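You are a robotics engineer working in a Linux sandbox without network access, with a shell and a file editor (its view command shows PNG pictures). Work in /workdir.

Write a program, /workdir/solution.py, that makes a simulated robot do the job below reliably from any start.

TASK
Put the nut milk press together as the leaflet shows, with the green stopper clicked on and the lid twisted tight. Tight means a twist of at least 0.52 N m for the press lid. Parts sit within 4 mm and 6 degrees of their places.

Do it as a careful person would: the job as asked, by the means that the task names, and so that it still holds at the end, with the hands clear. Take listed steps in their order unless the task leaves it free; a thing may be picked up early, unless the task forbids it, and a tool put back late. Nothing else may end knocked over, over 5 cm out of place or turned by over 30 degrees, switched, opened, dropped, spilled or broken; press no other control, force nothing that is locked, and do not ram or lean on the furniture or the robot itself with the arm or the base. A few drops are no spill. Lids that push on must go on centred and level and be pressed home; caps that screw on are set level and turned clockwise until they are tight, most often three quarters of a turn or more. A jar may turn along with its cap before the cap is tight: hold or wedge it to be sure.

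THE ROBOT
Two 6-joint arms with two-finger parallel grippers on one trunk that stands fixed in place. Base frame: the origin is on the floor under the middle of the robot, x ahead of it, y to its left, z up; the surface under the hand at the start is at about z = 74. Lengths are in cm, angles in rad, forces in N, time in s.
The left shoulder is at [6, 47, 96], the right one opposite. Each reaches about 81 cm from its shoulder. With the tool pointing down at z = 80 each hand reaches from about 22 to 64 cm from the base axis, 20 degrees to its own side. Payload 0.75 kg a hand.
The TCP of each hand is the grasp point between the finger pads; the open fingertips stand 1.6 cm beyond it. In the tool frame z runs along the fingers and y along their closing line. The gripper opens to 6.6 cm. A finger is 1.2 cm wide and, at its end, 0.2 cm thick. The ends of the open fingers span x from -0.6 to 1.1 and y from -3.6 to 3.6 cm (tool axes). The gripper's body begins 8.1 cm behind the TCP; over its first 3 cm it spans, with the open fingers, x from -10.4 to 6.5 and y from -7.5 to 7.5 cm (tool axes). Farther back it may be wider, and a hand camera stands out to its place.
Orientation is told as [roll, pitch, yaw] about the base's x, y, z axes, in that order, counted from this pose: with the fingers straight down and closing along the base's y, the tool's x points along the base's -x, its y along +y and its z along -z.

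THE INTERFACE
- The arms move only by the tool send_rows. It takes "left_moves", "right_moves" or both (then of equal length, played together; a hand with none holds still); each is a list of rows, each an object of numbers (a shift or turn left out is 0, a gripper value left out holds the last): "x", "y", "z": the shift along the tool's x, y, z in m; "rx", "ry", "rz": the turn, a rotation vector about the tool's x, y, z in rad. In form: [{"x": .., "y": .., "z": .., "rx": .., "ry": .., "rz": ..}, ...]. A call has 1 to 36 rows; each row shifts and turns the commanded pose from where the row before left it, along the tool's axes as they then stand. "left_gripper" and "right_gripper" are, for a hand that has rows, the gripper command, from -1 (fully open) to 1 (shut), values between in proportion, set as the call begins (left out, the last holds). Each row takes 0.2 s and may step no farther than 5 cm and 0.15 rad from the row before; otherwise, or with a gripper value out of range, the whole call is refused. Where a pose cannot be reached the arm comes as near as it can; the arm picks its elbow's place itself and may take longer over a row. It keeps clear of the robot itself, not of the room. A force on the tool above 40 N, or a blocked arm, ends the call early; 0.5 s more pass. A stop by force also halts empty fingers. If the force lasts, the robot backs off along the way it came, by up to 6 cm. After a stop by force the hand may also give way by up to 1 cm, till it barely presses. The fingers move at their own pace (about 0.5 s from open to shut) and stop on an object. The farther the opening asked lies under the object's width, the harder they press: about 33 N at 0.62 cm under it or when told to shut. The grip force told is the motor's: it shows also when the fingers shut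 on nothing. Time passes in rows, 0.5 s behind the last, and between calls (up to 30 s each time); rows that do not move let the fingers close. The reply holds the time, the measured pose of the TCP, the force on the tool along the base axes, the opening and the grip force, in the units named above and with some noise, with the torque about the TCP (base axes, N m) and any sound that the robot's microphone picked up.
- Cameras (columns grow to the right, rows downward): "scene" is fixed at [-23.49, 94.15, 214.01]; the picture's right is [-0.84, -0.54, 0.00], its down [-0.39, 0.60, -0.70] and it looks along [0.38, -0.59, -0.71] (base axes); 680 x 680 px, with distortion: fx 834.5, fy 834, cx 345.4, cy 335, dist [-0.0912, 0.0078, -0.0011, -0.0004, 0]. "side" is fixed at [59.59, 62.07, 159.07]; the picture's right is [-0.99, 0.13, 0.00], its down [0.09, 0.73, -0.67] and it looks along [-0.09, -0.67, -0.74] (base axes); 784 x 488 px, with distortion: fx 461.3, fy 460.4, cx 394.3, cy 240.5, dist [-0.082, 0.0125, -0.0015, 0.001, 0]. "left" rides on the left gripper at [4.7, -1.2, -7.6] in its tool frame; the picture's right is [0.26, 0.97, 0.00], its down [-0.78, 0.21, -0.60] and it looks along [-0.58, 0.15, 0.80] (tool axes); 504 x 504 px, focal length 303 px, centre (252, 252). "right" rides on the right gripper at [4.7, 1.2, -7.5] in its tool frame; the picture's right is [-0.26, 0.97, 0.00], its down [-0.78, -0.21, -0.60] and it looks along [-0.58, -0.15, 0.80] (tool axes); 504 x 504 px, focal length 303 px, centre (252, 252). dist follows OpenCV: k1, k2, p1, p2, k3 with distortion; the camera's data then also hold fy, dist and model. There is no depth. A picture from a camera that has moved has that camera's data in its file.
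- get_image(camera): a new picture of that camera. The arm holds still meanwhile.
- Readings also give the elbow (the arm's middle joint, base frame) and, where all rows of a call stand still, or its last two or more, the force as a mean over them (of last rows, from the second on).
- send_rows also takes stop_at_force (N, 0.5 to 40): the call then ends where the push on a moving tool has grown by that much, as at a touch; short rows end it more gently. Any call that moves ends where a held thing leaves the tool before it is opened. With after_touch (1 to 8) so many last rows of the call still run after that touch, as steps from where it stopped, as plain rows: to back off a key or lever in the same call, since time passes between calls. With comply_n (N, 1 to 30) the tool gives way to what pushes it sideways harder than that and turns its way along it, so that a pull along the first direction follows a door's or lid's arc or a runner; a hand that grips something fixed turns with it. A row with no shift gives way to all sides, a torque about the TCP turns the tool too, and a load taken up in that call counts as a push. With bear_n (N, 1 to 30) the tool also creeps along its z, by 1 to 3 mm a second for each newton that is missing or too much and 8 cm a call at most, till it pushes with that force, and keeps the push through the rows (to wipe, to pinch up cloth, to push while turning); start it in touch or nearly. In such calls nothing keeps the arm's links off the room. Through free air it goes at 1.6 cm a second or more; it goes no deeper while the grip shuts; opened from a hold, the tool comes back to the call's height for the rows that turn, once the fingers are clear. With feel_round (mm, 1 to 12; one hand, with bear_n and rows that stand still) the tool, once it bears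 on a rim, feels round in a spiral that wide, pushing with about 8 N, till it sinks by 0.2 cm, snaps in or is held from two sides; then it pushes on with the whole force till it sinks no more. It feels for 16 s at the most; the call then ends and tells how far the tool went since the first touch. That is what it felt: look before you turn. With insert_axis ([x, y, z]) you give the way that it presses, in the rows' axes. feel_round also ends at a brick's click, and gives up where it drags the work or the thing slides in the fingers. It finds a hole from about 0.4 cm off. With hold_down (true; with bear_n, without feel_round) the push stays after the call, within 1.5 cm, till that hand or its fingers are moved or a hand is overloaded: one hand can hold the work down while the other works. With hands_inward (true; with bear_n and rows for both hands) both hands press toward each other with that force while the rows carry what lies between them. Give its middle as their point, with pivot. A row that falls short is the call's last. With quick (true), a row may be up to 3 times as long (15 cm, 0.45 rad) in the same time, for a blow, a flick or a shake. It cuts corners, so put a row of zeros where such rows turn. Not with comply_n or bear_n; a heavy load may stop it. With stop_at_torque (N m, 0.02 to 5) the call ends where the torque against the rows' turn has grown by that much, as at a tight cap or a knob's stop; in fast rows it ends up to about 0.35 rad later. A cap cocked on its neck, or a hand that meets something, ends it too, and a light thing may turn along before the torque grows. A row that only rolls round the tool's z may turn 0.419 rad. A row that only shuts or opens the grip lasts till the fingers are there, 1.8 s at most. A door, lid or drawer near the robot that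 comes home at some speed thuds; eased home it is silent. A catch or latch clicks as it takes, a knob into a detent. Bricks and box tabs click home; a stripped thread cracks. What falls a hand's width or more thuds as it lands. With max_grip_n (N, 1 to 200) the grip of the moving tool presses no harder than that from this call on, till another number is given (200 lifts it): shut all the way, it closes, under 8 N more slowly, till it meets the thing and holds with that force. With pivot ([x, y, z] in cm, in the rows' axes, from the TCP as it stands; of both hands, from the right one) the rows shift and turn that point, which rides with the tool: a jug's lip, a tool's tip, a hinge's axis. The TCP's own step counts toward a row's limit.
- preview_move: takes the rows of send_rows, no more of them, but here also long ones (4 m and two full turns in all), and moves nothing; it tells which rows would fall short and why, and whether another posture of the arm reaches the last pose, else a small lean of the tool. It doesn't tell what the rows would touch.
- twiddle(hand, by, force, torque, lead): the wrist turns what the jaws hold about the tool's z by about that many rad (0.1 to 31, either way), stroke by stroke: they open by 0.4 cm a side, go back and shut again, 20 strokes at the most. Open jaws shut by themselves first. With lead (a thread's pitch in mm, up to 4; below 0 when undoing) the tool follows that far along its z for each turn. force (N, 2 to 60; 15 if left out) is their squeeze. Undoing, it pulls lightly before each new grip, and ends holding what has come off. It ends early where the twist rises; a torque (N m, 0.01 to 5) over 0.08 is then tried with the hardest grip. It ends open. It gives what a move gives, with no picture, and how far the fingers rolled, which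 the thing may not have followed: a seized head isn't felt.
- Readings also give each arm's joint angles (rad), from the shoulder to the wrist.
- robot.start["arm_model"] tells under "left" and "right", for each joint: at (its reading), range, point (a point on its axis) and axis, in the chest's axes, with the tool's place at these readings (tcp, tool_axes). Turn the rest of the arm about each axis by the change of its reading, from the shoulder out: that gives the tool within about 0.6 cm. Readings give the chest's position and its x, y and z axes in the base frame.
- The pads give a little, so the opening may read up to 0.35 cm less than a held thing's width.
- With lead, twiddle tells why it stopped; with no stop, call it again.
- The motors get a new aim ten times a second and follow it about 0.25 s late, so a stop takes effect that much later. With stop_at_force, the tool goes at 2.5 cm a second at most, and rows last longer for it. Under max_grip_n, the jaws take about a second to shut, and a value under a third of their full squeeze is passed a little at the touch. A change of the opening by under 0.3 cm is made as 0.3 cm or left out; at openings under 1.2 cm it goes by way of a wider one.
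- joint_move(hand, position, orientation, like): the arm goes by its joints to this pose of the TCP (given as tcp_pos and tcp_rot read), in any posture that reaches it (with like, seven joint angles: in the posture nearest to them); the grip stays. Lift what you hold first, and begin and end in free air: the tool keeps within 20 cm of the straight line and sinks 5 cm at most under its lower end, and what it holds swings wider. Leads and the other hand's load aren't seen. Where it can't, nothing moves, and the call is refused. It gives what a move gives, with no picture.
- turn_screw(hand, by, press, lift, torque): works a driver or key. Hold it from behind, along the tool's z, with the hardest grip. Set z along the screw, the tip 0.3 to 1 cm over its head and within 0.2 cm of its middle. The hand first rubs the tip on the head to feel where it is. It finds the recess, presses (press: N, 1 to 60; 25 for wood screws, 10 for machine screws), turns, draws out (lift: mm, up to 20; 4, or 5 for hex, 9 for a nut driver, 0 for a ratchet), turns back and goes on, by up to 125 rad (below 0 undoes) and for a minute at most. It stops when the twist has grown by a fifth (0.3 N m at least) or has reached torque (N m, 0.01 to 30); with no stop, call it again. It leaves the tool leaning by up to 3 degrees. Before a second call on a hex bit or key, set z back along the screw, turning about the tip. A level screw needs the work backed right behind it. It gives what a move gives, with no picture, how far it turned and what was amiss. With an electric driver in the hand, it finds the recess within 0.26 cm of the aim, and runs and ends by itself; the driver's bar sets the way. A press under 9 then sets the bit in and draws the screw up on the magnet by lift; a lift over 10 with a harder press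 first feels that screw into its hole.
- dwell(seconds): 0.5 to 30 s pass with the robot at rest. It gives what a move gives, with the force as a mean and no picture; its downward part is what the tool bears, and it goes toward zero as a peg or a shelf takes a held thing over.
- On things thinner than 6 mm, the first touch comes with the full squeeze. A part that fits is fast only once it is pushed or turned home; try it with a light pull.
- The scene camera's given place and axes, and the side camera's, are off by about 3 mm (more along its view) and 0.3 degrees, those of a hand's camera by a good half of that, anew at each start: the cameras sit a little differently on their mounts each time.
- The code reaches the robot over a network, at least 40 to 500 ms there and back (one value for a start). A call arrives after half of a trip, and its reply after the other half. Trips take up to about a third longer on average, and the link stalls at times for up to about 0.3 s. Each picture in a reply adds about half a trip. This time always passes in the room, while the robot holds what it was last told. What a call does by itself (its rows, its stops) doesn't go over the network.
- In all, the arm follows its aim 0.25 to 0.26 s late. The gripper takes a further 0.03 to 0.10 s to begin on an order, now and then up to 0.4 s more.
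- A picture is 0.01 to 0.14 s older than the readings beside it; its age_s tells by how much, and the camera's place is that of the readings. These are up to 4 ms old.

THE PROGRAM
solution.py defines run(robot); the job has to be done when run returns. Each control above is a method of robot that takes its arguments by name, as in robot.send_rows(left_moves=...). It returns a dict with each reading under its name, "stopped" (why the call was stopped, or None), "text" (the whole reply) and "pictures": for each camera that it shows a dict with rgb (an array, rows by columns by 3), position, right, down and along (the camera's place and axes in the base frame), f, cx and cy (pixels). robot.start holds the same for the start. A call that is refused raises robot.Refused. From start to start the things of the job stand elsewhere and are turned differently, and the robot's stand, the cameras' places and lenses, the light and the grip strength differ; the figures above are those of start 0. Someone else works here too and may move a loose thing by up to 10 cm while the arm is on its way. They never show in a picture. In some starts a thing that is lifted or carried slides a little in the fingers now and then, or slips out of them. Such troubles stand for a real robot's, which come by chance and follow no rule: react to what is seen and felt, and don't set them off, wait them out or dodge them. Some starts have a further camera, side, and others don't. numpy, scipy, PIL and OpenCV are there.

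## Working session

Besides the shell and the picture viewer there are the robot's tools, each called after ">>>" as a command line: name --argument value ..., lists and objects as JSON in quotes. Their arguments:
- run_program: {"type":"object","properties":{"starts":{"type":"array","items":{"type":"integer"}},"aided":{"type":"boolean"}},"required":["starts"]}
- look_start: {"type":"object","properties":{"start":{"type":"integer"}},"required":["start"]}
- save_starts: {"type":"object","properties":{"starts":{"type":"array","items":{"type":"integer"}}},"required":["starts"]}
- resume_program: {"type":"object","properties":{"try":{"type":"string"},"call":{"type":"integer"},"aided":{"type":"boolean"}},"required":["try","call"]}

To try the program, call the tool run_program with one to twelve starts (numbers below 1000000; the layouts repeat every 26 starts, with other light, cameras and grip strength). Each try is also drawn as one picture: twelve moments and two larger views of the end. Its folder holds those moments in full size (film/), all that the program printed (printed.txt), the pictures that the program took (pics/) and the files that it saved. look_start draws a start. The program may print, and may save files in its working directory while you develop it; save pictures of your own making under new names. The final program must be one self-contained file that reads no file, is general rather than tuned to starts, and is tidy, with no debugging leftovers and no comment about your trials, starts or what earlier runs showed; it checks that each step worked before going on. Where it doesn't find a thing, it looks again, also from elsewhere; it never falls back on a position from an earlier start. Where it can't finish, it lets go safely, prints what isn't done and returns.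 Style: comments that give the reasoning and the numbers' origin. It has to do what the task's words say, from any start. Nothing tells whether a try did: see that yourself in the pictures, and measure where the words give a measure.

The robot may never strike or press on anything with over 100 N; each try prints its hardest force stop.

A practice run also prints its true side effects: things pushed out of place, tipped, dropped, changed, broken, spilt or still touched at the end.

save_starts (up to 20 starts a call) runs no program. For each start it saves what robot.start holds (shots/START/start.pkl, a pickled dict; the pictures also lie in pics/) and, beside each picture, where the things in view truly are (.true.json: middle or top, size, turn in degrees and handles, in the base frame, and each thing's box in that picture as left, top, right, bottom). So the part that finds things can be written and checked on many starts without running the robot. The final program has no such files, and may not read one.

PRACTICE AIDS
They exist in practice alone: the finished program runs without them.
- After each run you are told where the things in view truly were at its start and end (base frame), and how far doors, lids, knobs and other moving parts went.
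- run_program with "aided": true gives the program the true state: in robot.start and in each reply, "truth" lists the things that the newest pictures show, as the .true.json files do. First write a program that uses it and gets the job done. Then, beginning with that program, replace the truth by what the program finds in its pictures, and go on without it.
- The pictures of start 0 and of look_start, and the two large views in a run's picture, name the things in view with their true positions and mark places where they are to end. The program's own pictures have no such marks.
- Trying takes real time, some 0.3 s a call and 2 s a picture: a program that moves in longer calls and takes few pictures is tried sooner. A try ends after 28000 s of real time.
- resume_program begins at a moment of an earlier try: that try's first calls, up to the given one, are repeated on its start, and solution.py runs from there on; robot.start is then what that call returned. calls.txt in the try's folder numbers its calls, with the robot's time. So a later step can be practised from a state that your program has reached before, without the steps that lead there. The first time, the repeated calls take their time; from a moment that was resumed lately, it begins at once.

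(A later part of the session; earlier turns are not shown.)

```bash
cd /workdir; ls; ls src dev tools runs; wc -l src/*; cat src/00_head* src/10_* 
```

```text
dev
pics
runs
shots
solution.py
src
start0
tools
dev:
cfg.json
exp1.py
exp2.py
rec.py

runs:
002_start1
003_start1
004_start12
004_start3
004_start9
005_start0
006_start4
007_start4
008_start4
009_start4
010_start4

src:
00_head.py
10_geometry.py
20_shapes.py
25_models.py
30_vision.py
40_world.py
50_search.py
55_parts.py
58_planning.py
60_motion.py
70_eyes.py
80_job.py

tools:
ba.py
build.sh
common.py
dims.py
env.sh
explib.py
last.sh
looks.py
mont.py
moves.py
off.py
sub.py
tune.py
   16 src/00_head.py
  159 src/10_geometry.py
  146 src/20_shapes.py
   79 src/25_models.py
  221 src/30_vision.py
  246 src/40_world.py
  154 src/50_search.py
   54 src/55_parts.py
  205 src/58_planning.py
  122 src/60_motion.py
   46 src/70_eyes.py
  268 src/80_job.py
 1716 total
"""Assemble the nut milk press."""

import collections
import copy
import functools
import itertools
import math

import cv2
import numpy as np
from numpy.linalg import norm
from scipy.ndimage import gaussian_filter1d
from scipy.spatial import ConvexHull
from scipy.spatial.transform import Rotation

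DEG = math.pi / 180
# ---------------------------------------------------------------------------
# Poses (4 x 4 matrices, cm) and the arms' kinematics
# ---------------------------------------------------------------------------

UP = np.array([0.0, 0.0, 1.0])
FINGERS_DOWN = np.diag([-1.0, 1.0, -1.0])
HANDS = ("left", "right")
OTHER = {"left": "right", "right": "left"}


def rot(vector):
    return cv2.Rodrigues(np.asarray(vector, float))[0]


def rotvec(matrix):
    return Rotation.from_matrix(matrix[:3, :3]).as_rotvec()


def rot_y(angle):
    c, s = math.cos(angle), math.sin(angle)
    return np.array([[c, 0, s], [0, 1, 0], [-s, 0, c]])


def rot_z(angle):
    c, s = math.cos(angle), math.sin(angle)
    return np.array([[c, -s, 0], [s, c, 0], [0, 0, 1]])


def pose(position=(0, 0, 0), rotation=None):
    result = np.eye(4)
    result[:3, 3] = position
    if rotation is not None:
        result[:3, :3] = rotation
    return result


def inverse(frame):
    return pose(-frame[:3, :3].T @ frame[:3, 3], frame[:3, :3].T)


def apply(frame, points):
    return np.asarray(points, float) @ frame[:3, :3].T + frame[:3, 3]


def shifted(frame, shift):
    return pose(frame[:3, 3] + shift, frame[:3, :3])


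def nudged(frame, change):
    """The frame shifted by change[:3] and turned about its own origin by change[3:]."""
    return pose(frame[:3, 3] + change[:3], rot(change[3:]) @ frame[:3, :3])


def difference(frame, origin):
    """The change that nudges origin into frame."""
    return np.r_[frame[:3, 3] - origin[:3, 3], rotvec(frame[:3, :3] @ origin[:3, :3].T)]


def yaw_of(frame):
    return math.atan2(frame[1, 0] - frame[0, 1], frame[0, 0] + frame[1, 1])


def tilt_of(frame):
    return math.acos(min(1.0, max(-1.0, frame[2, 2])))


def wrap(angle):
    return (angle + math.pi) % (2 * math.pi) - math.pi


def unit(vectors):
    return vectors / np.maximum(norm(vectors, axis=-1, keepdims=True), 1e-9)


def leaning(heading, lean):
    """Tool axes with the fingers tipped from straight down toward a compass heading.

    The closing line stays level, so the pads still lie flat on upright walls.
    """
    return rot_z(heading) @ rot_y(-lean) @ FINGERS_DOWN


class Arm:
    """Kinematics of one arm: waist, shoulder, elbow and a roll-pitch-roll wrist.

    Lengths come from the robot's own arm model. Joint vectors hold the six
    moving joints, with the left arm's mirrored signs undone.
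    """

    JOINTS = [0, 1, 3, 4, 5, 6]

    def __init__(self, model, chest):
        points = np.array(model["point"], float)
        mirror = model["axis"][0][2]
        self.signs = np.array([mirror, 1, 1, mirror, 1, mirror])
        self.limits = np.array(model["range"])[self.JOINTS]
        self.shoulder = points[1] + chest
        self.upper, self.fore = norm(points[3] - points[1]), norm(points[5] - points[3])
        self.tool = norm(model["tcp"] - points[5])
        self.crank = math.acos((points[3, 2] - points[1, 2]) / self.upper)
        outward = rot_z(mirror * model["at"][0])[:, 0] @ (points[3] - points[1])
        self.crank = math.copysign(self.crank, outward) - model["at"][1]

    def chain(self, q):
        """A point on each joint's axis, the axes, and the tool's pose."""
        waist = rot_z(q[0])
        forearm = waist @ rot_y(q[1] + q[2])
        elbow = self.shoulder + self.upper * (waist @ rot_y(q[1] + self.crank))[:, 2]
        wrist = elbow + self.fore * forearm[:, 2]
        rolled = forearm @ rot_z(q[3])
        tool = rolled @ rot_y(q[4]) @ rot_z(q[5])
        points = np.array([self.shoulder, self.shoulder, elbow, wrist, wrist, wrist])
        axes = np.array([UP, waist[:, 1], waist[:, 1], forearm[:, 2], rolled[:, 1], tool[:, 2]])
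        return points, axes, pose(wrist + self.tool * tool[:, 2], tool)

    def forward(self, q):
        return self.chain(q)[2]

    def jacobian(self, q):
        points, axes, tool = self.chain(q)
        return np.vstack([np.cross(axes, tool[:3, 3] - points).T, axes.T])

    def loads(self, q):
        """The lever of the hand's weight on each joint, as a share of a typical one."""
        along, pitch = q[1] + q[2], q[4]
        hand = math.sin(along) * math.cos(pitch) + math.cos(along) * math.sin(pitch) * math.cos(q[3])
        elbow = self.fore * math.sin(along) + 0.5 * self.tool * hand
        shoulder = self.upper * math.sin(q[1] + self.crank) + elbow
        wrist = math.sin(along) * math.cos(pitch) * math.cos(q[3]) + math.cos(along) * math.sin(pitch)
        return np.array([0, shoulder / 55, elbow / 33, 0, wrist / 0.6, 0])

    def links(self, q):
        """Poses of the upper arm and the forearm, with z along each."""
        points = self.chain(q)[0]
        return [pose(points[1], rot_z(q[0]) @ rot_y(q[1] + self.crank)),
                pose(points[2], rot_z(q[0]) @ rot_y(q[1] + q[2]))]

    def stretch(self, tool):
        """Distance from the shoulder to the wrist."""
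        return norm(tool[:3, 3] - self.tool * tool[:3, 2] - self.shoulder)

    def bearing(self, point):
        return math.atan2(point[1] - self.shoulder[1], point[0] - self.shoulder[0])

    def joints(self, tool):
        """The elbow-up, wrist-down posture for a tool pose (all but stretched if too far)."""
        x, y, z = tool[:3, 3] - self.tool * tool[:3, 2] - self.shoulder
        cosine = (x * x + y * y + z * z - self.upper ** 2 - self.fore ** 2) / (2 * self.upper * self.fore)
        bend, waist = math.acos(min(0.97, cosine)), math.atan2(y, x)
        lean = math.atan2(math.hypot(x, y), z) - math.atan2(
            self.fore * math.sin(bend), self.upper + self.fore * math.cos(bend))
        m = (rot_z(waist) @ rot_y(lean + bend)).T @ tool[:3, :3]
        return np.array([waist, lean - self.crank, bend + self.crank, math.atan2(m[1, 2], m[0, 2]),
                         math.acos(min(1.0, m[2, 2])), math.atan2(m[2, 1], -m[2, 0])])


def read_pose(reply, hand):
    turn = Rotation.from_euler("xyz", reply[hand + "_tcp_rot"]).as_matrix()
    return pose(reply[hand + "_tcp_pos"], turn @ FINGERS_DOWN)
```

```bash
cd /workdir; cat src/20_* src/25_*
```

```text
# ---------------------------------------------------------------------------
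# Shapes: what a ray hits, and where edges are to be expected
# ---------------------------------------------------------------------------


def along_line(start, end, spacing):
    """Points and tangents on a straight edge, kept off its corners."""
    start, end = np.asarray(start, float), np.asarray(end, float)
    count = int(norm(end - start) / spacing + 0.3)
    share = (np.arange(count)[:, None] + 0.5) / max(count, 1)
    return start + share * (end - start), np.tile(unit(end - start), (count, 1))


class Lathe:
    """A profile of (radius, height) corners swept round an upright axis.

    The profile runs outward along the underside, up the outside and inward over
    the top, so the solid is always on its left. With gap, the shape is cut away
    where |y| is smaller than that.
    """

    def __init__(self, material, profile, centre=(0.0, 0.0), gap=0.0, sharp=True):
        self.material, self.gap, self.sharp = material, gap, sharp
        self.profile = np.array(profile, float)
        self.centre = np.array([*centre, 0.0])
        self.start = self.profile[:-1]
        self.step = np.diff(self.profile, axis=0)
        self.normal = unit(self.step[:, ::-1] * [1, -1])

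    def hits(self, origin, rays):
        """Distance, upward part of the normal and cosine of incidence, per ray and face."""
        origin = origin - self.centre
        (r0, z0), (dr, dz), (nr, nz) = self.start.T, self.step.T, self.normal.T
        x, y, z = rays.T[:, :, None]
        flat, mixed, offset = x * x + y * y, origin[0] * x + origin[1] * y, origin[:2] @ origin[:2]
        g0, g1 = nr * r0 - nz * (origin[2] - z0), -nz * z
        a, b, c = nr * nr * flat - g1 * g1, nr * nr * mixed - g0 * g1, nr * nr * offset - g0 * g0
        with np.errstate(all="ignore"):
            t = np.where(nr == 0, -g0 / g1, (-b - np.sign(nr) * np.sqrt(b * b - a * c)) / a)
            radius = np.sqrt(offset + 2 * mixed * t + flat * t * t)
            share = np.where(nr == 0, (radius - r0) / dr, (origin[2] + t * z - z0) / dz)
            facing = -(nr * (mixed + flat * t) / radius + nz * z)
            good = (t > 0) & (share >= 0) & (share <= 1) & (facing > 0)
            if self.gap:
                good &= abs(origin[1] + t * y) > self.gap
        return np.where(good, t, np.inf), np.broadcast_to(nz, t.shape), np.where(good, facing, 0)

    def edges(self, eye, spacing):
        """The circles at the profile's corners and the outlines of its walls."""
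        eye = eye - self.centre
        for radius, height in np.unique(self.profile, axis=0):
            if radius > 0:
                angle = np.linspace(0, 2 * math.pi, max(8, int(6.28 * radius / spacing)), False)
                c, s = np.cos(angle), np.sin(angle)
                keep = abs(radius * s) >= 1.1 * self.gap
                yield (np.c_[radius * c, radius * s, 0 * c + height][keep] + self.centre,
                       np.c_[-s, c, 0 * c][keep])
        for (r0, z0), (dr, dz), (nr, nz) in zip(self.start, self.step, self.normal):
            cosine = (nr * r0 + nz * (z0 - eye[2])) / (nr * norm(eye[:2]) + 1e-12)
            for side in (-1, 1) if abs(cosine) < 1 else ():
                turn = rot_z(math.atan2(eye[1], eye[0]) + side * math.acos(cosine))
                yield along_line(turn @ [r0, 0, z0] + self.centre,
                                 turn @ [r0 + dr, 0, z0 + dz] + self.centre, spacing)

    def bounds(self):
        radius, top = self.profile.max(axis=0)
        return self.centre + [[-radius, -radius, self.profile[:, 1].min()], [radius, radius, top]]

    def distance(self, points):
        """Distance from the upright cylinder that encloses the shape (negative inside)."""
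        radius, top = self.profile.max(axis=0)
        aside = norm((points - self.centre)[..., :2], axis=-1) - radius
        above = np.maximum(points[..., 2] - top, self.profile[:, 1].min() - points[..., 2])
        return np.where((aside > 0) & (above > 0), np.hypot(aside, above), np.maximum(aside, above))


class Slab(Lathe):
    """A low profile swept round a rectangle: a tray or plate with rounded corners."""

    def __init__(self, material, profile, core):
        super().__init__(material, profile)
        self.core = np.array(core, float)

    def hits(self, origin, rays):
        # The walls are so low that a ray meets a face where it changes sides
        # between the heights of the face's two ends.
        t = (self.profile[:, 1] - origin[2]) / np.minimum(rays[:, 2:], -1e-6)
        beyond = [np.maximum(abs(origin[k] + t * rays[:, k:k + 1]) - self.core[k], 0) for k in (0, 1)]
        outside = np.hypot(*beyond) >= self.profile[:, 0]
        good = (outside[:, :-1] != outside[:, 1:]) & (t[:, 1:] > 0)
        t = np.where(good, (t[:, :-1] + t[:, 1:]) / 2, np.inf)
        upward = np.broadcast_to(self.normal[:, 1], t.shape)
        return t, upward, np.where(upward > 0.9, -rays[:, 2:], 0.5)

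    def edges(self, eye, spacing):
        for radius, height in self.profile[self.profile[:, 0] > 0]:
            for quarter in range(4):
                turn = rot_z(quarter * math.pi / 2)
                a, b = self.core[::-1] if quarter % 2 else self.core
                yield along_line(turn @ [a + radius, -b, height], turn @ [a + radius, b, height], spacing)
                angle = np.linspace(0, math.pi / 2, int(1.57 * radius / spacing) + 2)
                c, s = np.cos(angle), np.sin(angle)
                yield (np.c_[a + radius * c, b + radius * s, 0 * c + height] @ turn.T,
                       np.c_[-s, c, 0 * c] @ turn.T)

    def bounds(self):
        return super().bounds() + np.outer([-1, 1], [*self.core, 0])

    def distance(self, points):
        """Distance from the rim or from the floor within it."""
        radius, top = self.profile.max(axis=0)
        aside = norm(np.maximum(abs(points[..., :2]) - self.core, 0), axis=-1) - radius
        rim = np.maximum(abs(aside + 0.3) - 0.3, points[..., 2] - top)
        return np.minimum(rim, np.maximum(aside, points[..., 2] - self.profile[-1, 1]))


class Hull:
    """A convex solid round some corners; ridges are the pairs of them that show as edges."""

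    def __init__(self, material, corners, ridges=()):
        self.material, self.sharp, self.ridges = material, bool(ridges), ridges
        self.corners = np.array(corners, float)
        self.planes = np.unique(ConvexHull(self.corners).equations.round(7), axis=0)

    def hits(self, origin, rays):
        slope = rays @ self.planes[:, :3].T + 1e-12
        t = -(self.planes @ [*origin, 1]) / slope
        entry, leave = np.where(slope < 0, t, -np.inf), np.where(slope > 0, t, np.inf).min(axis=1)
        face, entry = entry.argmax(axis=1), entry.max(axis=1)
        t = np.where((entry < leave) & (entry > 0), entry, np.inf)
        return t[:, None], self.planes[face, 2:3], -slope[np.arange(len(rays)), face, None]

    def edges(self, eye, spacing):
        for first, second in self.ridges:
            yield along_line(self.corners[first], self.corners[second], spacing)

    def bounds(self):
        return np.array([self.corners.min(axis=0), self.corners.max(axis=0)])

    def distance(self, points):
        return (points @ self.planes[:, :3].T + self.planes[:, 3]).max(axis=-1)


def box(material, low, high, sharp=True):
    ridges = [(i, i + bit) for i in range(8) for bit in (1, 2, 4) if sharp and not i & bit]
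    return Hull(material, list(itertools.product(*zip(low, high))), ridges)
# ---------------------------------------------------------------------------
# The things of the job and the gripper. Sizes are in cm, triangulated from
# close hand-camera views; each origin is the middle of the thing's underside.
# ---------------------------------------------------------------------------


def ring(material, inner, outer, bottom, top, **options):
    return Lathe(material, [(inner, bottom), (outer, bottom), (outer, top), (inner, top),
                            (inner, bottom)], **options)


def glint(inner, outer, height):
    """The end face of a clear wall, which shows denser than the wall itself."""
    return Lathe("clear", [(outer, height), (inner, height)], sharp=False)


def cup(outside, inside):
    return [Lathe(outside, [(0, 0), (2.5, 0), (2.89, 7.6), (2.67, 7.6)]),
            Lathe(inside, [(2.67, 7.6), (2.3, 0.3), (0, 0.3)], sharp=False)]


TRAY = [Slab("blue", [(2.0, 0), (1.9, 1.05), (1.62, 1.05), (1.35, 0.4), (0, 0.4)], (11.1, 13.1))]

# The base's x axis points from the pulp side to the milk side, its y axis to the back.
SHAPES = {
    "base": [Slab("plate", [(3.1, 0), (3.1, 1.3), (0, 1.3)], (11.1, 3.5)),
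             Lathe("red", [(6.4, 1.3), (6.2, 10.03), (0, 10.03)]),
             ring("black", 5.65, 6.2, 10.03, 10.73, gap=1.9),
             Lathe("steel", [(0.6, 10.03), (0.6, 13.2), (0, 13.2)], sharp=False),
             Lathe("steel", [(3.24, 1.78), (2.85, 1.78)], centre=(10.4, 0)),
             Lathe("steel", [(3.24, 1.78), (2.85, 1.78)], centre=(-10.4, 0))],
    "left tray": TRAY,
    "right tray": TRAY,
    "pulp cup": cup("grey", "soot"),
    "milk cup": cup("white", "shaded"),
    "bowl": [ring("clear", 5.24, 5.49, 0.48, 7.0), ring("clear", 0.88, 5.49, 0, 0.48),
             glint(5.24, 5.49, 7.0), glint(5.24, 5.49, 0.48),
             box("white", (5.3, -1.0, 0.1), (10.2, 1.0, 1.7)),
             box("black", (-10.15, -1.34, 0.1), (-5.3, 1.34, 2.3)),
             Lathe("black", [(0.46, 1.7), (0.46, 2.57), (0, 2.57)], centre=(8.9, 0))],
    "stopper": [Lathe("green", [(0, 0), (0.9, 0), (0.9, 2.0), (0.7, 2.2), (0, 2.2)])],
    "cage": [ring("black", 4.66, 5.05, 0, 0.8), ring("black", 4.68, 5.05, 5.0, 6.0),
             box("black", (4.7, -0.45, 0.8), (5.0, 0.45, 5.0)),
             box("black", (-5.0, -0.45, 0.8), (-4.7, 0.45, 5.0)),
             box("white", (-0.49, 4.68, 0.8), (0.49, 5.0, 5.0)),
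             box("white", (-0.49, -5.0, 0.8), (0.49, -4.68, 5.0))],
    "strainer": [ring("orange", 4.12, 5.05, 6.05, 6.4),
                 Lathe("mesh", [(0, 0), (3.15, 0), (4.35, 6.05)]),
                 Lathe("sieve", [(4.12, 6.05), (2.95, 0.3), (0, 0.3)], sharp=False)],
    "auger": [Lathe("brown", [(0, 0), (2.2, 0), (3.1, 4.25)], sharp=False),
              Lathe("brown", [(3.1, 4.25), (3.1, 4.96), (0.8, 5.62)]),
              Lathe("steel", [(0.8, 5.62), (0.8, 7.5), (0, 7.5)])],
    "lid": [ring("clear", 5.57, 5.95, 0, 1.03), ring("clear", 2.55, 5.95, 1.03, 1.42),
            ring("clear", 2.55, 2.95, 1.42, 6.8), glint(2.55, 2.95, 6.8), glint(5.57, 5.95, 1.03)],
    "pusher": [Lathe("black", [(0, 0), (2.4, 0), (2.4, 3.8), (3.07, 3.8), (3.07, 4.27), (1.0, 4.27)]),
               Lathe("black", [(1.0, 4.27), (1.0, 6.6), (0, 6.6)])],
}
FIXTURES = ("base", "left tray", "right tray")
TRAY_FLOOR = 0.4


@functools.lru_cache(maxsize=64)
def fingers(opening):
    """Both fingers in the tool's axes: a blade that tapers to the tip, and its root."""
    blade = ([(x, y, 1.65) for y in (0, 0.21) for x in (-0.13, 0.87)]
             + [(x, y, -3.2) for y in (0.48, 2.31) for x in (-1.87, 1.85)])
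    root = [(x, y, z) for y in (0.55, 2.4)
            for z, *ends in ((-3.3, -1.8, 1.8), (-4.7, -2.6, 2.8), (-5.3, -2.8, 3.1), (-8.1, -2, 2))
            for x in ends]
    return [Hull("black", [(x, side * (y + opening / 2), z) for x, y, z in corners], ridges)
            for corners, ridges in ((blade, [(0, 1), (0, 4), (3, 7)]), (root, ()))
            for side in (1, -1)]


# Rail, motor, hand camera and the block opposite it, in the tool's axes.
GRIPPER_BODY = [box("black", low, high, sharp=False) for low, high in (
    ((-2.5, -7.5, -10.6), (2.5, 7.5, -8.1)), ((-3.0, -3.2, -21.0), (3.4, 3.2, -8.1)),
    ((3.9, -2.6, -9.6), (6.5, 2.6, -7.0)), ((-10.4, -3.0, -15.0), (-3.0, 3.0, -9.5)))]
ARM_LINK = box("black", (-6.0, -5.0, -3.0), (3.5, 5.0, 33.0), sharp=False)
```

```bash
cd /workdir; cat src/30_* src/40_*
```

```text
# ---------------------------------------------------------------------------
# Pictures: predicted edges and where they really lie
# ---------------------------------------------------------------------------

TABLE_Z = 74.0

# Colours of well-lit upward faces, as the hand cameras show them.
COLOURS = {
    "table": (172, 182, 168), "blue": (120, 148, 176), "plate": (58, 55, 54),
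    "red": (160, 50, 42), "black": (44, 43, 44), "steel": (165, 162, 155),
    "white": (205, 203, 198), "grey": (64, 66, 68), "green": (35, 115, 62),
    "orange": (190, 130, 48), "mesh": (118, 130, 145), "sieve": (90, 78, 70),
    "brown": (72, 50, 42), "clear": (160, 152, 142), "shaded": (150, 146, 140),
    "soot": (24, 22, 22),
}
CLEAR_OPACITY = 0.25     # share of the background that one face of clear plastic hides
PROFILE = np.arange(-5.75, 6, 0.5)     # pixels across an edge at which it is predicted
LENS_BLUR = 1.0          # pixels


def tones(rgb):
    """Log brightness and two log colour ratios: steps in them ignore exposure and cast.

    The offset keeps the grain of dark pixels down. Colour counts double, since
    shadows change it less than they change brightness.
    """
    mix = np.array([[0.33, 0.34, 0.33], [1.0, 0.0, -1.0], [-0.6, 1.2, -0.6]], np.float32)
    return np.log(np.asarray(rgb, np.float32) + 25) @ mix.T


@functools.lru_cache(maxsize=256)
def enclosing_ball(shape):
    low, high = shape.bounds()
    return (low + high) / 2, norm(high - low) / 2


def trace(bodies, eye, rays):
    """The colour seen along each ray, and the distance to the first opaque face."""
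    with np.errstate(all="ignore"):
        depth = np.where(rays[:, 2] < 0, (TABLE_Z - 1 - eye[2]) / rays[:, 2], np.inf)
    colour = np.tile(np.array(COLOURS["table"], float), (len(rays), 1))
    veils = []
    for shapes, frame in bodies:
        origin, local = (eye - frame[:3, 3]) @ frame[:3, :3], rays @ frame[:3, :3]
        for shape in shapes:
            middle, radius = enclosing_ball(shape)
            middle = middle - origin
            reach = middle @ middle - radius ** 2
            near = np.flatnonzero(local @ middle > (math.sqrt(reach) if reach > 0 else -np.inf))
            if not len(near):
                continue
            t, upward, facing = shape.hits(origin, local[near])
            light = 0.58 + np.where(upward > 0, 0.34, 0.1) * upward + 0.1 * facing
            if shape.material == "clear":
                veils.append((near, t, 0.4 + 0.6 * light))
                continue
            first = np.arange(len(near)), t.argmin(axis=1)
            front = t[first] < depth[near]
            depth[near[front]] = t[first][front]
            colour[near[front]] = np.outer(light[first][front], COLOURS[shape.material])
    for near, t, light in veils:
        front = t < depth[near, None]
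        count = front.sum(axis=1)
        through = ((1 - CLEAR_OPACITY) ** count)[:, None]
        own = np.outer((light * front).sum(axis=1) / np.maximum(count, 1), COLOURS["clear"])
        colour[near] = through * colour[near] + (1 - through) * own
    return colour, depth


class View:
    """One picture with its lens. Points are given in the camera's axes."""

    def __init__(self, name, picture):
        self.name = name
        self.rgb = np.asarray(picture["rgb"])
        self.size = np.array(self.rgb.shape[1::-1])
        self.focal = np.array([picture["f"], picture.get("fy", picture["f"])], float)
        self.middle = np.array([picture["cx"], picture["cy"]], float) - 0.5
        self.dist = np.array(picture.get("dist", np.zeros(5)), float)
        u, _, v = np.linalg.svd(np.c_[picture["right"], picture["down"], picture["along"]])
        self.told = pose(picture["position"], u @ v)
        self.tones = tones(cv2.GaussianBlur(self.rgb.astype(np.float32), (0, 0), 0.6))
        self.free = np.full(self.rgb.shape[:2], np.inf, np.float32)     # depth up to the robot
        self.slopes = {}

    def pixels(self, points):
        ahead = np.maximum(points[..., 2], 0.05)
        x, y = np.clip(points[..., 0] / ahead, -50, 50), np.clip(points[..., 1] / ahead, -50, 50)
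        if self.dist.any():
            k1, k2, p1, p2, k3 = self.dist
            rr = np.minimum(x * x + y * y, 2.0)
            scale = 1 + rr * (k1 + rr * (k2 + rr * k3))
            x, y = (x * scale + 2 * p1 * x * y + p2 * (rr + 2 * x * x),
                    y * scale + p1 * (rr + 2 * y * y) + 2 * p2 * x * y)
        return np.stack([x, y], axis=-1) * self.focal + self.middle

    def rays(self, pixels):
        flat = ((pixels - self.middle) / self.focal).reshape(-1, 1, 2)
        if self.dist.any() and len(flat):
            flat = cv2.undistortPoints(flat, np.eye(3), self.dist)
        return unit(np.c_[flat[:, 0], np.ones(len(flat))])

    def mask(self, camera, robot):
        """Note where the robot's own bodies are in the way, with a margin of a few pixels."""
        rows, columns = np.mgrid[1:self.size[1]:3, 1:self.size[0]:3]
        rays = self.rays(np.stack([columns, rows], axis=-1))
        _, distance = trace(robot, camera[:3, 3], rays @ camera[:3, :3].T)
        depth = (distance * rays[:, 2]).reshape(rows.shape).astype(np.float32)
        self.free = cv2.resize(cv2.erode(depth, np.ones((3, 3))), tuple(map(int, self.size)),
                               interpolation=cv2.INTER_NEAREST)

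    def shows(self, points, margin=0.0):
        """Which points fall inside the picture and no more than margin behind the robot."""
        pixels = self.pixels(points)
        inside = (points[..., 2] > 1) & np.all((pixels > 4) & (pixels < self.size - 5), axis=-1)
        column, row = np.moveaxis(np.clip(np.rint(pixels), 0, self.size - 1).astype(int), -1, 0)
        return inside & (points[..., 2] < self.free[row, column] + margin)

    def sample(self, image, pixels):
        return cv2.remap(image, pixels.astype(np.float32), None, cv2.INTER_LINEAR,
                         borderMode=cv2.BORDER_REPLICATE)

    def gradients(self, blur):
        """Tone gradients along columns and rows, scaled so that any distinct edge counts 1."""
        blur = round(2 * blur) / 2
        if blur not in self.slopes:
            down, right = np.gradient(cv2.GaussianBlur(self.tones, (0, 0), blur), axis=(0, 1))
            size = np.sqrt((down ** 2 + right ** 2).sum(axis=2))
            nearby = cv2.dilate(size, np.ones((2 * round(blur) + 1,) * 2))
            scale = np.hypot(nearby, 0.035 / blur)[..., None]
            self.slopes[blur] = right / scale, down / scale
        return self.slopes[blur]


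class Outline:
    """The visible edge points of one body in one view, each with its expected look."""

    def __init__(self, view, camera, body, bodies, spacing_px=5.0, margin=0.0):
        shapes, frame = body
        self.view, self.to_camera = view, inverse(camera) @ frame
        eye = apply(inverse(frame), camera[:3, 3])
        spacing = spacing_px * max(norm(eye), 12.0) / view.focal[0]
        found = [edge for shape in shapes if shape.sharp for edge in shape.edges(eye, spacing)]
        points, tangents = (np.vstack(part) for part in zip(*found))
        keep = view.shows(apply(self.to_camera, points), margin)
        bodies = bodies if keep.any() else []
        offsets = apply(frame, points[keep]) - camera[:3, 3]
        keep[keep] = trace(bodies, camera[:3, 3], unit(offsets))[1] > norm(offsets, axis=1) - 0.5
        points, tangents = points[keep], tangents[keep]
        pixels = view.pixels(apply(self.to_camera, points))
        along = unit(view.pixels(apply(self.to_camera, points + 0.01 * tangents)) - pixels)
        normals = along[:, ::-1] * [1, -1]
        across = pixels[:, None] + PROFILE[:, None] * normals[:, None]
        colour, _ = trace(bodies, camera[:3, 3], view.rays(across) @ camera[:3, :3].T)
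        steps = np.diff(tones(colour).reshape(len(points), len(PROFILE), 3), axis=1)
        # A point speaks for its body only where its own step is the main one nearby.
        own = norm(steps[:, len(PROFILE) // 2 - 1], axis=1)
        keep = (own > 0.02) & (own > 0.6 * norm(steps, axis=2).max(axis=1, initial=0))
        colour = colour.reshape(len(points), len(PROFILE), 3)[keep]
        blurred = tones(gaussian_filter1d(colour, 2 * LENS_BLUR, axis=1, mode="nearest"))
        self.points, self.tangents = points[keep], tangents[keep]
        self.pixels, self.normals = pixels[keep], normals[keep]
        self.looks = np.diff(blurred, axis=1)[:, 3:-3]
        # Faint creases depend on where the light comes from, so they count for less.
        self.weights = np.clip(own[keep] / 0.5, 0.3, 1.0)

    def __len__(self):
        return len(self.points)

    def likeness(self, reach):
        """Shifts across the edges, and how well the picture matches there (-1 to 1)."""
        width = self.looks.shape[1]
        shifts = np.arange(-reach, reach + 0.25, 0.5)
        across = np.arange(len(shifts) + width) * 0.5 - reach - width / 4
        spots = self.pixels[:, None] + across[:, None] * self.normals[:, None]
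        along = self.normals[:, None, ::-1] * [1, -1]
        seen = np.diff(sum(self.view.sample(self.view.tones, spots + k * along)
                           for k in (-1.5, 0, 1.5)) / 3, axis=1)
        windows = np.lib.stride_tricks.sliding_window_view(seen, width, axis=1)
        taper = np.hanning(width + 4)[2:-2]
        product = np.einsum("nsck,nkc,k->ns", windows, self.looks, taper, optimize=True)
        energy = np.einsum("nsck,k->ns", windows ** 2, taper)
        expected = np.einsum("nkc,k->n", self.looks ** 2, taper)[:, None]
        # An edge much fainter than predicted, or lost in the grain, matches poorly.
        return shifts, product / np.sqrt(expected * (energy + 0.04 * expected + 2e-5))

    def matches(self, reach):
        """For each point the best shift within reach, favouring near ones, and its quality."""
        shifts, score = self.likeness(reach + 0.5)
        before, middle, after = score[:, :-2], score[:, 1:-1], score[:, 2:]
        peaks = np.where((middle >= before) & (middle >= after), middle, 0)
        best = np.arange(len(score)), (peaks * (1 - 0.3 * (shifts[1:-1] / reach) ** 2)).argmax(axis=1)
        bend = np.minimum(before[best] - 2 * middle[best] + after[best], -1e-6)
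        fraction = np.clip((before[best] - after[best]) / (2 * bend), -1, 1)
        return shifts[1:-1][best[1]] + 0.5 * fraction, peaks[best]

    def support(self):
        """The weight of the points that have their edge right where it is predicted."""
        shift, quality = self.matches(2.5)
        return self.weights @ ((quality > 0.6) & (abs(shift) < 1.3))

    def sensitivity(self):
        """How far each point moves across its edge as the body is nudged in the camera's axes."""
        here = apply(self.to_camera, self.points)
        moved = self.view.pixels(here[:, None] + 1e-3 * np.eye(3)) - self.pixels[:, None]
        pull = np.einsum("nkc,nc->nk", moved, self.normals) / 1e-3
        return np.c_[pull, np.cross(here - self.to_camera[:3, 3], pull)]

    def rough_scores(self, placings, blur, most=60):
        """For many poses of the body in the camera's axes: matched and visible weight."""
        some = np.unique(np.linspace(0, len(self) - 1, most).astype(int))
        turns = placings[:, :3, :3].transpose(0, 2, 1)
        points = self.points[some] @ turns + placings[:, None, :3, 3]
        pixels = self.view.pixels(points)
        along = unit(self.view.pixels(points + 0.01 * self.tangents[some] @ turns) - pixels)
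        steps = np.einsum("nkc,k->nc", self.looks[some], np.hanning(self.looks.shape[1]) ** 2)
        right, down = (np.einsum("knc,nc->kn", self.view.sample(slope, pixels), unit(steps))
                       for slope in self.view.gradients(blur))
        match = np.maximum(right * along[..., 1] - down * along[..., 0], 0) ** 3
        weight = self.view.shows(points) * self.weights[some] * len(self) / len(some)
        return (match * weight).sum(axis=1), weight.sum(axis=1)
# ---------------------------------------------------------------------------
# What the robot believes: one Kalman filter over cameras, arms and things
# ---------------------------------------------------------------------------


def sigmas(sideways, upward, tilt, yaw):
    """Standard deviations of a nudge, from cm and degrees."""
    return np.array([sideways, sideways, upward, tilt * DEG, tilt * DEG, yaw * DEG])


# The first three follow the errors stated for this robot. The arm's error is
# an offset on each joint plus a sag that grows with the joint's lever; PLAY is
# what that leaves unexplained, and is forgotten as the arm moves on.
FIXED_CAMERA = sigmas(0.4, 0.4, 0.3, 0.3)
MOUNT = sigmas(0.2, 0.2, 0.17, 0.17)
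JOINT_ERRORS = np.array([0.6, 0.8, 1.2, 2.0, 2.5, 2.0, 0.5, 0.5, 0.7]) * DEG
PLAY = sigmas(0.08, 0.1, 0.25, 0.25)
SEEN = 0.4     # share of an outline that has to match; chance gives about 0.1, a true fit 0.7


class World:
    """Poses of everything, as a mean and covariance of nudges from reference poses."""

    def __init__(self, start):
        self.arms = {hand: Arm(start["arm_model"][hand], np.round(start["chest position"], 1))
                     for hand in HANDS}
        self.mounts = {hand: inverse(read_pose(start, hand)) @ View(hand, start["pictures"][hand]).told
                       for hand in HANDS}
        self.fixed_cameras = [name for name in start["pictures"] if name not in HANDS]
        self.slots, self.mean, self.cov = {}, np.zeros(0), np.zeros((0, 0))
        self.anchors = {}     # thing -> (hand that holds it or None, reference pose)
        self.joints, self.openings = {}, {}
        for name in self.fixed_cameras:
            self.reset(name, FIXED_CAMERA)
        for hand in HANDS:
            self.reset(hand + " mount", MOUNT)
            self.reset(hand + " joints", JOINT_ERRORS)
            self.reset(hand + " play", PLAY)
        self.note(start)

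    def fork(self):
        """A copy on which a guess can be tried."""
        other = copy.copy(self)
        other.slots, other.anchors = dict(self.slots), dict(self.anchors)
        other.mean, other.cov = self.mean.copy(), self.cov.copy()
        return other

    def adopt(self, other):
        self.slots, self.anchors, self.mean, self.cov = other.slots, other.anchors, other.mean, other.cov

    def reset(self, name, spread):
        if name not in self.slots:
            self.slots[name] = np.arange(len(spread)) + len(self.mean)
            self.mean, self.cov = np.pad(self.mean, (0, len(spread))), np.pad(self.cov, (0, len(spread)))
        self.fade(name, 0.0, spread)

    def fade(self, name, kept, spread):
        slot = self.slots[name]
        self.mean[slot] *= kept
        self.cov[slot, :] *= kept
        self.cov[:, slot] *= kept
        self.loosen(name, math.sqrt(1 - kept ** 2) * spread)

    def loosen(self, name, spread):
        self.cov[self.slots[name], self.slots[name]] += spread ** 2

    def note(self, reply):
        """Take in the readings of a reply."""
        for hand in HANDS:
            self.note_pose(hand, read_pose(reply, hand))
            self.openings[hand] = max(reply[hand + "_gripper_width"], 0.0)

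    def note_pose(self, hand, reading):
        joints = self.arms[hand].joints(reading)
        travel = norm(wrap(joints - self.joints.get(hand, joints)))
        self.fade(hand + " play", math.exp(-max(travel - 0.003, 0) / 0.4), PLAY)
        self.joints[hand] = joints

    # -- poses --------------------------------------------------------------

    def tool(self, hand, mean=None, joints=None):
        """Where the tool truly is at these joint readings."""
        mean = self.mean if mean is None else mean
        joints = self.joints[hand] if joints is None else joints
        errors = mean[self.slots[hand + " joints"]]
        true = joints + errors[:6]
        true[[1, 2, 4]] += errors[6:] * self.arms[hand].loads(joints)[[1, 2, 4]]
        return nudged(self.arms[hand].forward(true), mean[self.slots[hand + " play"]])

    def joints_for(self, hand, tool):
        """The joint readings at which the tool truly has this pose."""
        arm, aim = self.arms[hand], tool
        for _ in range(3):
            aim = nudged(aim, difference(tool, self.tool(hand, joints=arm.joints(aim))))
        return arm.joints(aim)

    def camera(self, view, mean=None):
        mean = self.mean if mean is None else mean
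        if view.name in HANDS:
            mount = nudged(self.mounts[view.name], mean[self.slots[view.name + " mount"]])
            return self.tool(view.name, mean) @ mount
        return nudged(view.told, mean[self.slots[view.name]])

    def frame(self, name, mean=None):
        """The pose of a thing or, for a hand's name, of its fingers."""
        mean = self.mean if mean is None else mean
        if name in HANDS:
            return self.tool(name, mean)
        holder, anchor = self.anchors[name]
        local = anchor @ nudged(np.eye(4), mean[self.slots[name]])
        return self.tool(holder, mean) @ local if holder else local

    def derivative(self, function, names, mean):
        """How a pose that depends on these cameras, hands and things changes with the state."""
        names = set(names) | {self.anchors[name][0] for name in names if name in self.anchors}
        columns = [slot for key, slot in self.slots.items()
                   if key in names or (key not in SHAPES and key.split()[0] in names)]
        here, result = function(mean), np.zeros((6, len(mean)))
        for column in np.concatenate(columns):
            probe = mean.copy()
            probe[column] += 1e-5
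            there = function(probe)
            turn = there[:3, :3] @ here[:3, :3].T
            result[:, column] = np.r_[(there - here)[:3, 3], turn[2, 1], turn[0, 2], turn[1, 0]] / 1e-5
        return result

    def held_by(self, hand):
        return next((name for name, (holder, _) in self.anchors.items() if holder == hand), None)

    def put(self, name, frame, spread):
        self.anchors[name] = None, frame
        self.reset(name, spread)

    def hand_over(self, name, holder):
        """From now on the thing rides with this hand (None: it stands); its pose stays."""
        def relative(mean):
            frame = self.frame(name, mean)
            return inverse(self.tool(holder, mean)) @ frame if holder else frame

        anchor, slot = relative(self.mean), self.slots[name]
        change = np.eye(len(self.mean))
        change[slot] = self.derivative(lambda mean: inverse(anchor) @ relative(mean), [name, holder], self.mean)
        self.cov = change @ self.cov @ change.T
        self.mean[slot] = 0
        self.anchors[name] = holder, anchor

    # -- pictures -----------------------------------------------------------

    def bodies(self, mean=None):
        result = {name: (SHAPES[name], self.frame(name, mean)) for name in self.anchors}
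        result.update({hand: (fingers(self.openings[hand]), self.tool(hand, mean)) for hand in HANDS})
        return result

    def mask(self, view):
        robot = []
        for hand, arm in self.arms.items():
            housing = [] if hand == view.name else GRIPPER_BODY
            robot.append((fingers(self.openings[hand]) + housing, self.tool(hand)))
            robot += [([ARM_LINK], frame) for frame in arm.links(self.joints[hand])]
        view.mask(self.camera(view), robot)

    def outlines(self, views, names, mean, spacing_px=5.0):
        """(name, outline) for each of the things that a view shows enough of."""
        bodies = self.bodies(mean)
        for view in views:
            camera = self.camera(view, mean)
            for name in names:
                if name not in HANDS or name == view.name:
                    coarse = 2.0 if name in HANDS or name.endswith("tray") else 1.0
                    fine = 0.6 if name == "stopper" else 1.0
                    outline = Outline(view, camera, bodies[name], list(bodies.values()),
                                      spacing_px * coarse * fine, margin=20.0 * (name in HANDS))
                    if len(outline) >= 5:
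                        yield name, outline

    def coupling(self, view, name, mean):
        return self.derivative(lambda probe: inverse(self.camera(view, probe)) @ self.frame(name, probe),
                               [view.name, name], mean)

    def scan(self, views, names):
        """A first guess of the state where it is too uncertain to follow the nearest edges.

        Draws states from the belief and narrows in on those that the pictures favour.
        """
        random = np.random.default_rng(0)
        found = [(outline, self.coupling(outline.view, name, self.mean))
                 for name, outline in self.outlines(views, names, self.mean, 8.0)]
        if not found:
            return self.mean
        values, vectors = np.linalg.eigh(self.cov)
        root = vectors * np.sqrt(np.maximum(values, 0))
        best = np.zeros((1, len(self.mean)))
        for count, width, blur in ((4000, 1.2, 4.0), (1500, 0.35, 3.0), (1000, 0.2, 2.0), (1000, 0.1, 1.5)):
            draws = np.vstack([best, best[random.integers(len(best), size=count)]
                               + width * random.standard_normal((count, len(values))) @ root.T])
            score = 0.0
            for outline, coupling in found:
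                changes = draws @ coupling.T
                placings = np.tile(outline.to_camera, (len(draws), 1, 1))
                placings[:, :3, 3] += changes[:, :3]
                placings[:, :3, :3] = Rotation.from_rotvec(changes[:, 3:]).as_matrix() @ placings[0, :3, :3]
                score = score + outline.rough_scores(placings, blur)[0]
            best = draws[np.argsort(-score)[:15]]
        return self.mean + best[0]

    def fit(self, views, names, guess=None, reaches=(7.0, 4.0, 2.5)):
        """Pull the belief onto the edges of these things (an iterated Kalman update)."""
        mean, cov = (self.mean if guess is None else guess).copy(), self.cov
        couplings = {}
        for limit in reaches:
            terms = []
            for name, outline in self.outlines(views, [*names, *HANDS], mean):
                key = outline.view.name, name
                if key not in couplings:
                    couplings[key] = self.coupling(outline.view, name, mean)
                slopes = outline.sensitivity()
                spread = slopes @ couplings[key] @ self.cov @ couplings[key].T
                reach = min(limit, round(2.5 + 2.5 * math.sqrt((spread * slopes).sum(axis=1).max())))
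                # Flaws of the shape and of the lighting move a whole outline at once.
                # The smaller the outline, the more depth and turn they feign.
                distance, size = norm(outline.to_camera[:3, 3]), np.ptp(outline.points, axis=0).max() + 0.1
                flaw = 0.012 + 0.2 * distance / outline.view.focal[0]
                turn = 0.1 + flaw / size / DEG
                terms.append((couplings[key], slopes, reach, *outline.matches(reach), outline.weights,
                              np.diag(sigmas(flaw, flaw * (1 + distance / size), 1.5 * turn, turn) ** 2)))
            step = np.zeros(len(mean))
            for _ in range(6):
                information, pull = np.zeros_like(self.cov), np.zeros(len(mean))
                for coupling, slopes, reach, shift, quality, weights, flaw in terms:
                    miss = (shift - slopes @ (coupling @ step)) / (0.45 * reach)
                    weighted = slopes.T * (4 * weights * np.maximum(quality - 0.5, 0) / (1 + miss ** 2) ** 2)
                    damped = coupling.T @ np.linalg.inv(np.eye(6) + weighted @ slopes @ flaw)
                    information += damped @ (weighted @ slopes) @ coupling
                    pull += damped @ (weighted @ shift)
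                cov = np.linalg.solve(np.eye(len(mean)) + self.cov @ information, self.cov)
                step = self.mean - mean + cov @ (pull - information @ (self.mean - mean))
            mean = mean + step
        self.mean, self.cov = mean, (cov + cov.T) / 2

    def supports(self, views, names):
        """For each thing in view, the share of its outline that the pictures bear out."""
        matched, total = {}, {}
        for name, outline in self.outlines(views, names, self.mean):
            matched[name] = matched.get(name, 0) + outline.support()
            total[name] = total.get(name, 0) + outline.weights.sum()
        return {name: matched[name] / (total[name] + 2) for name in total}
```

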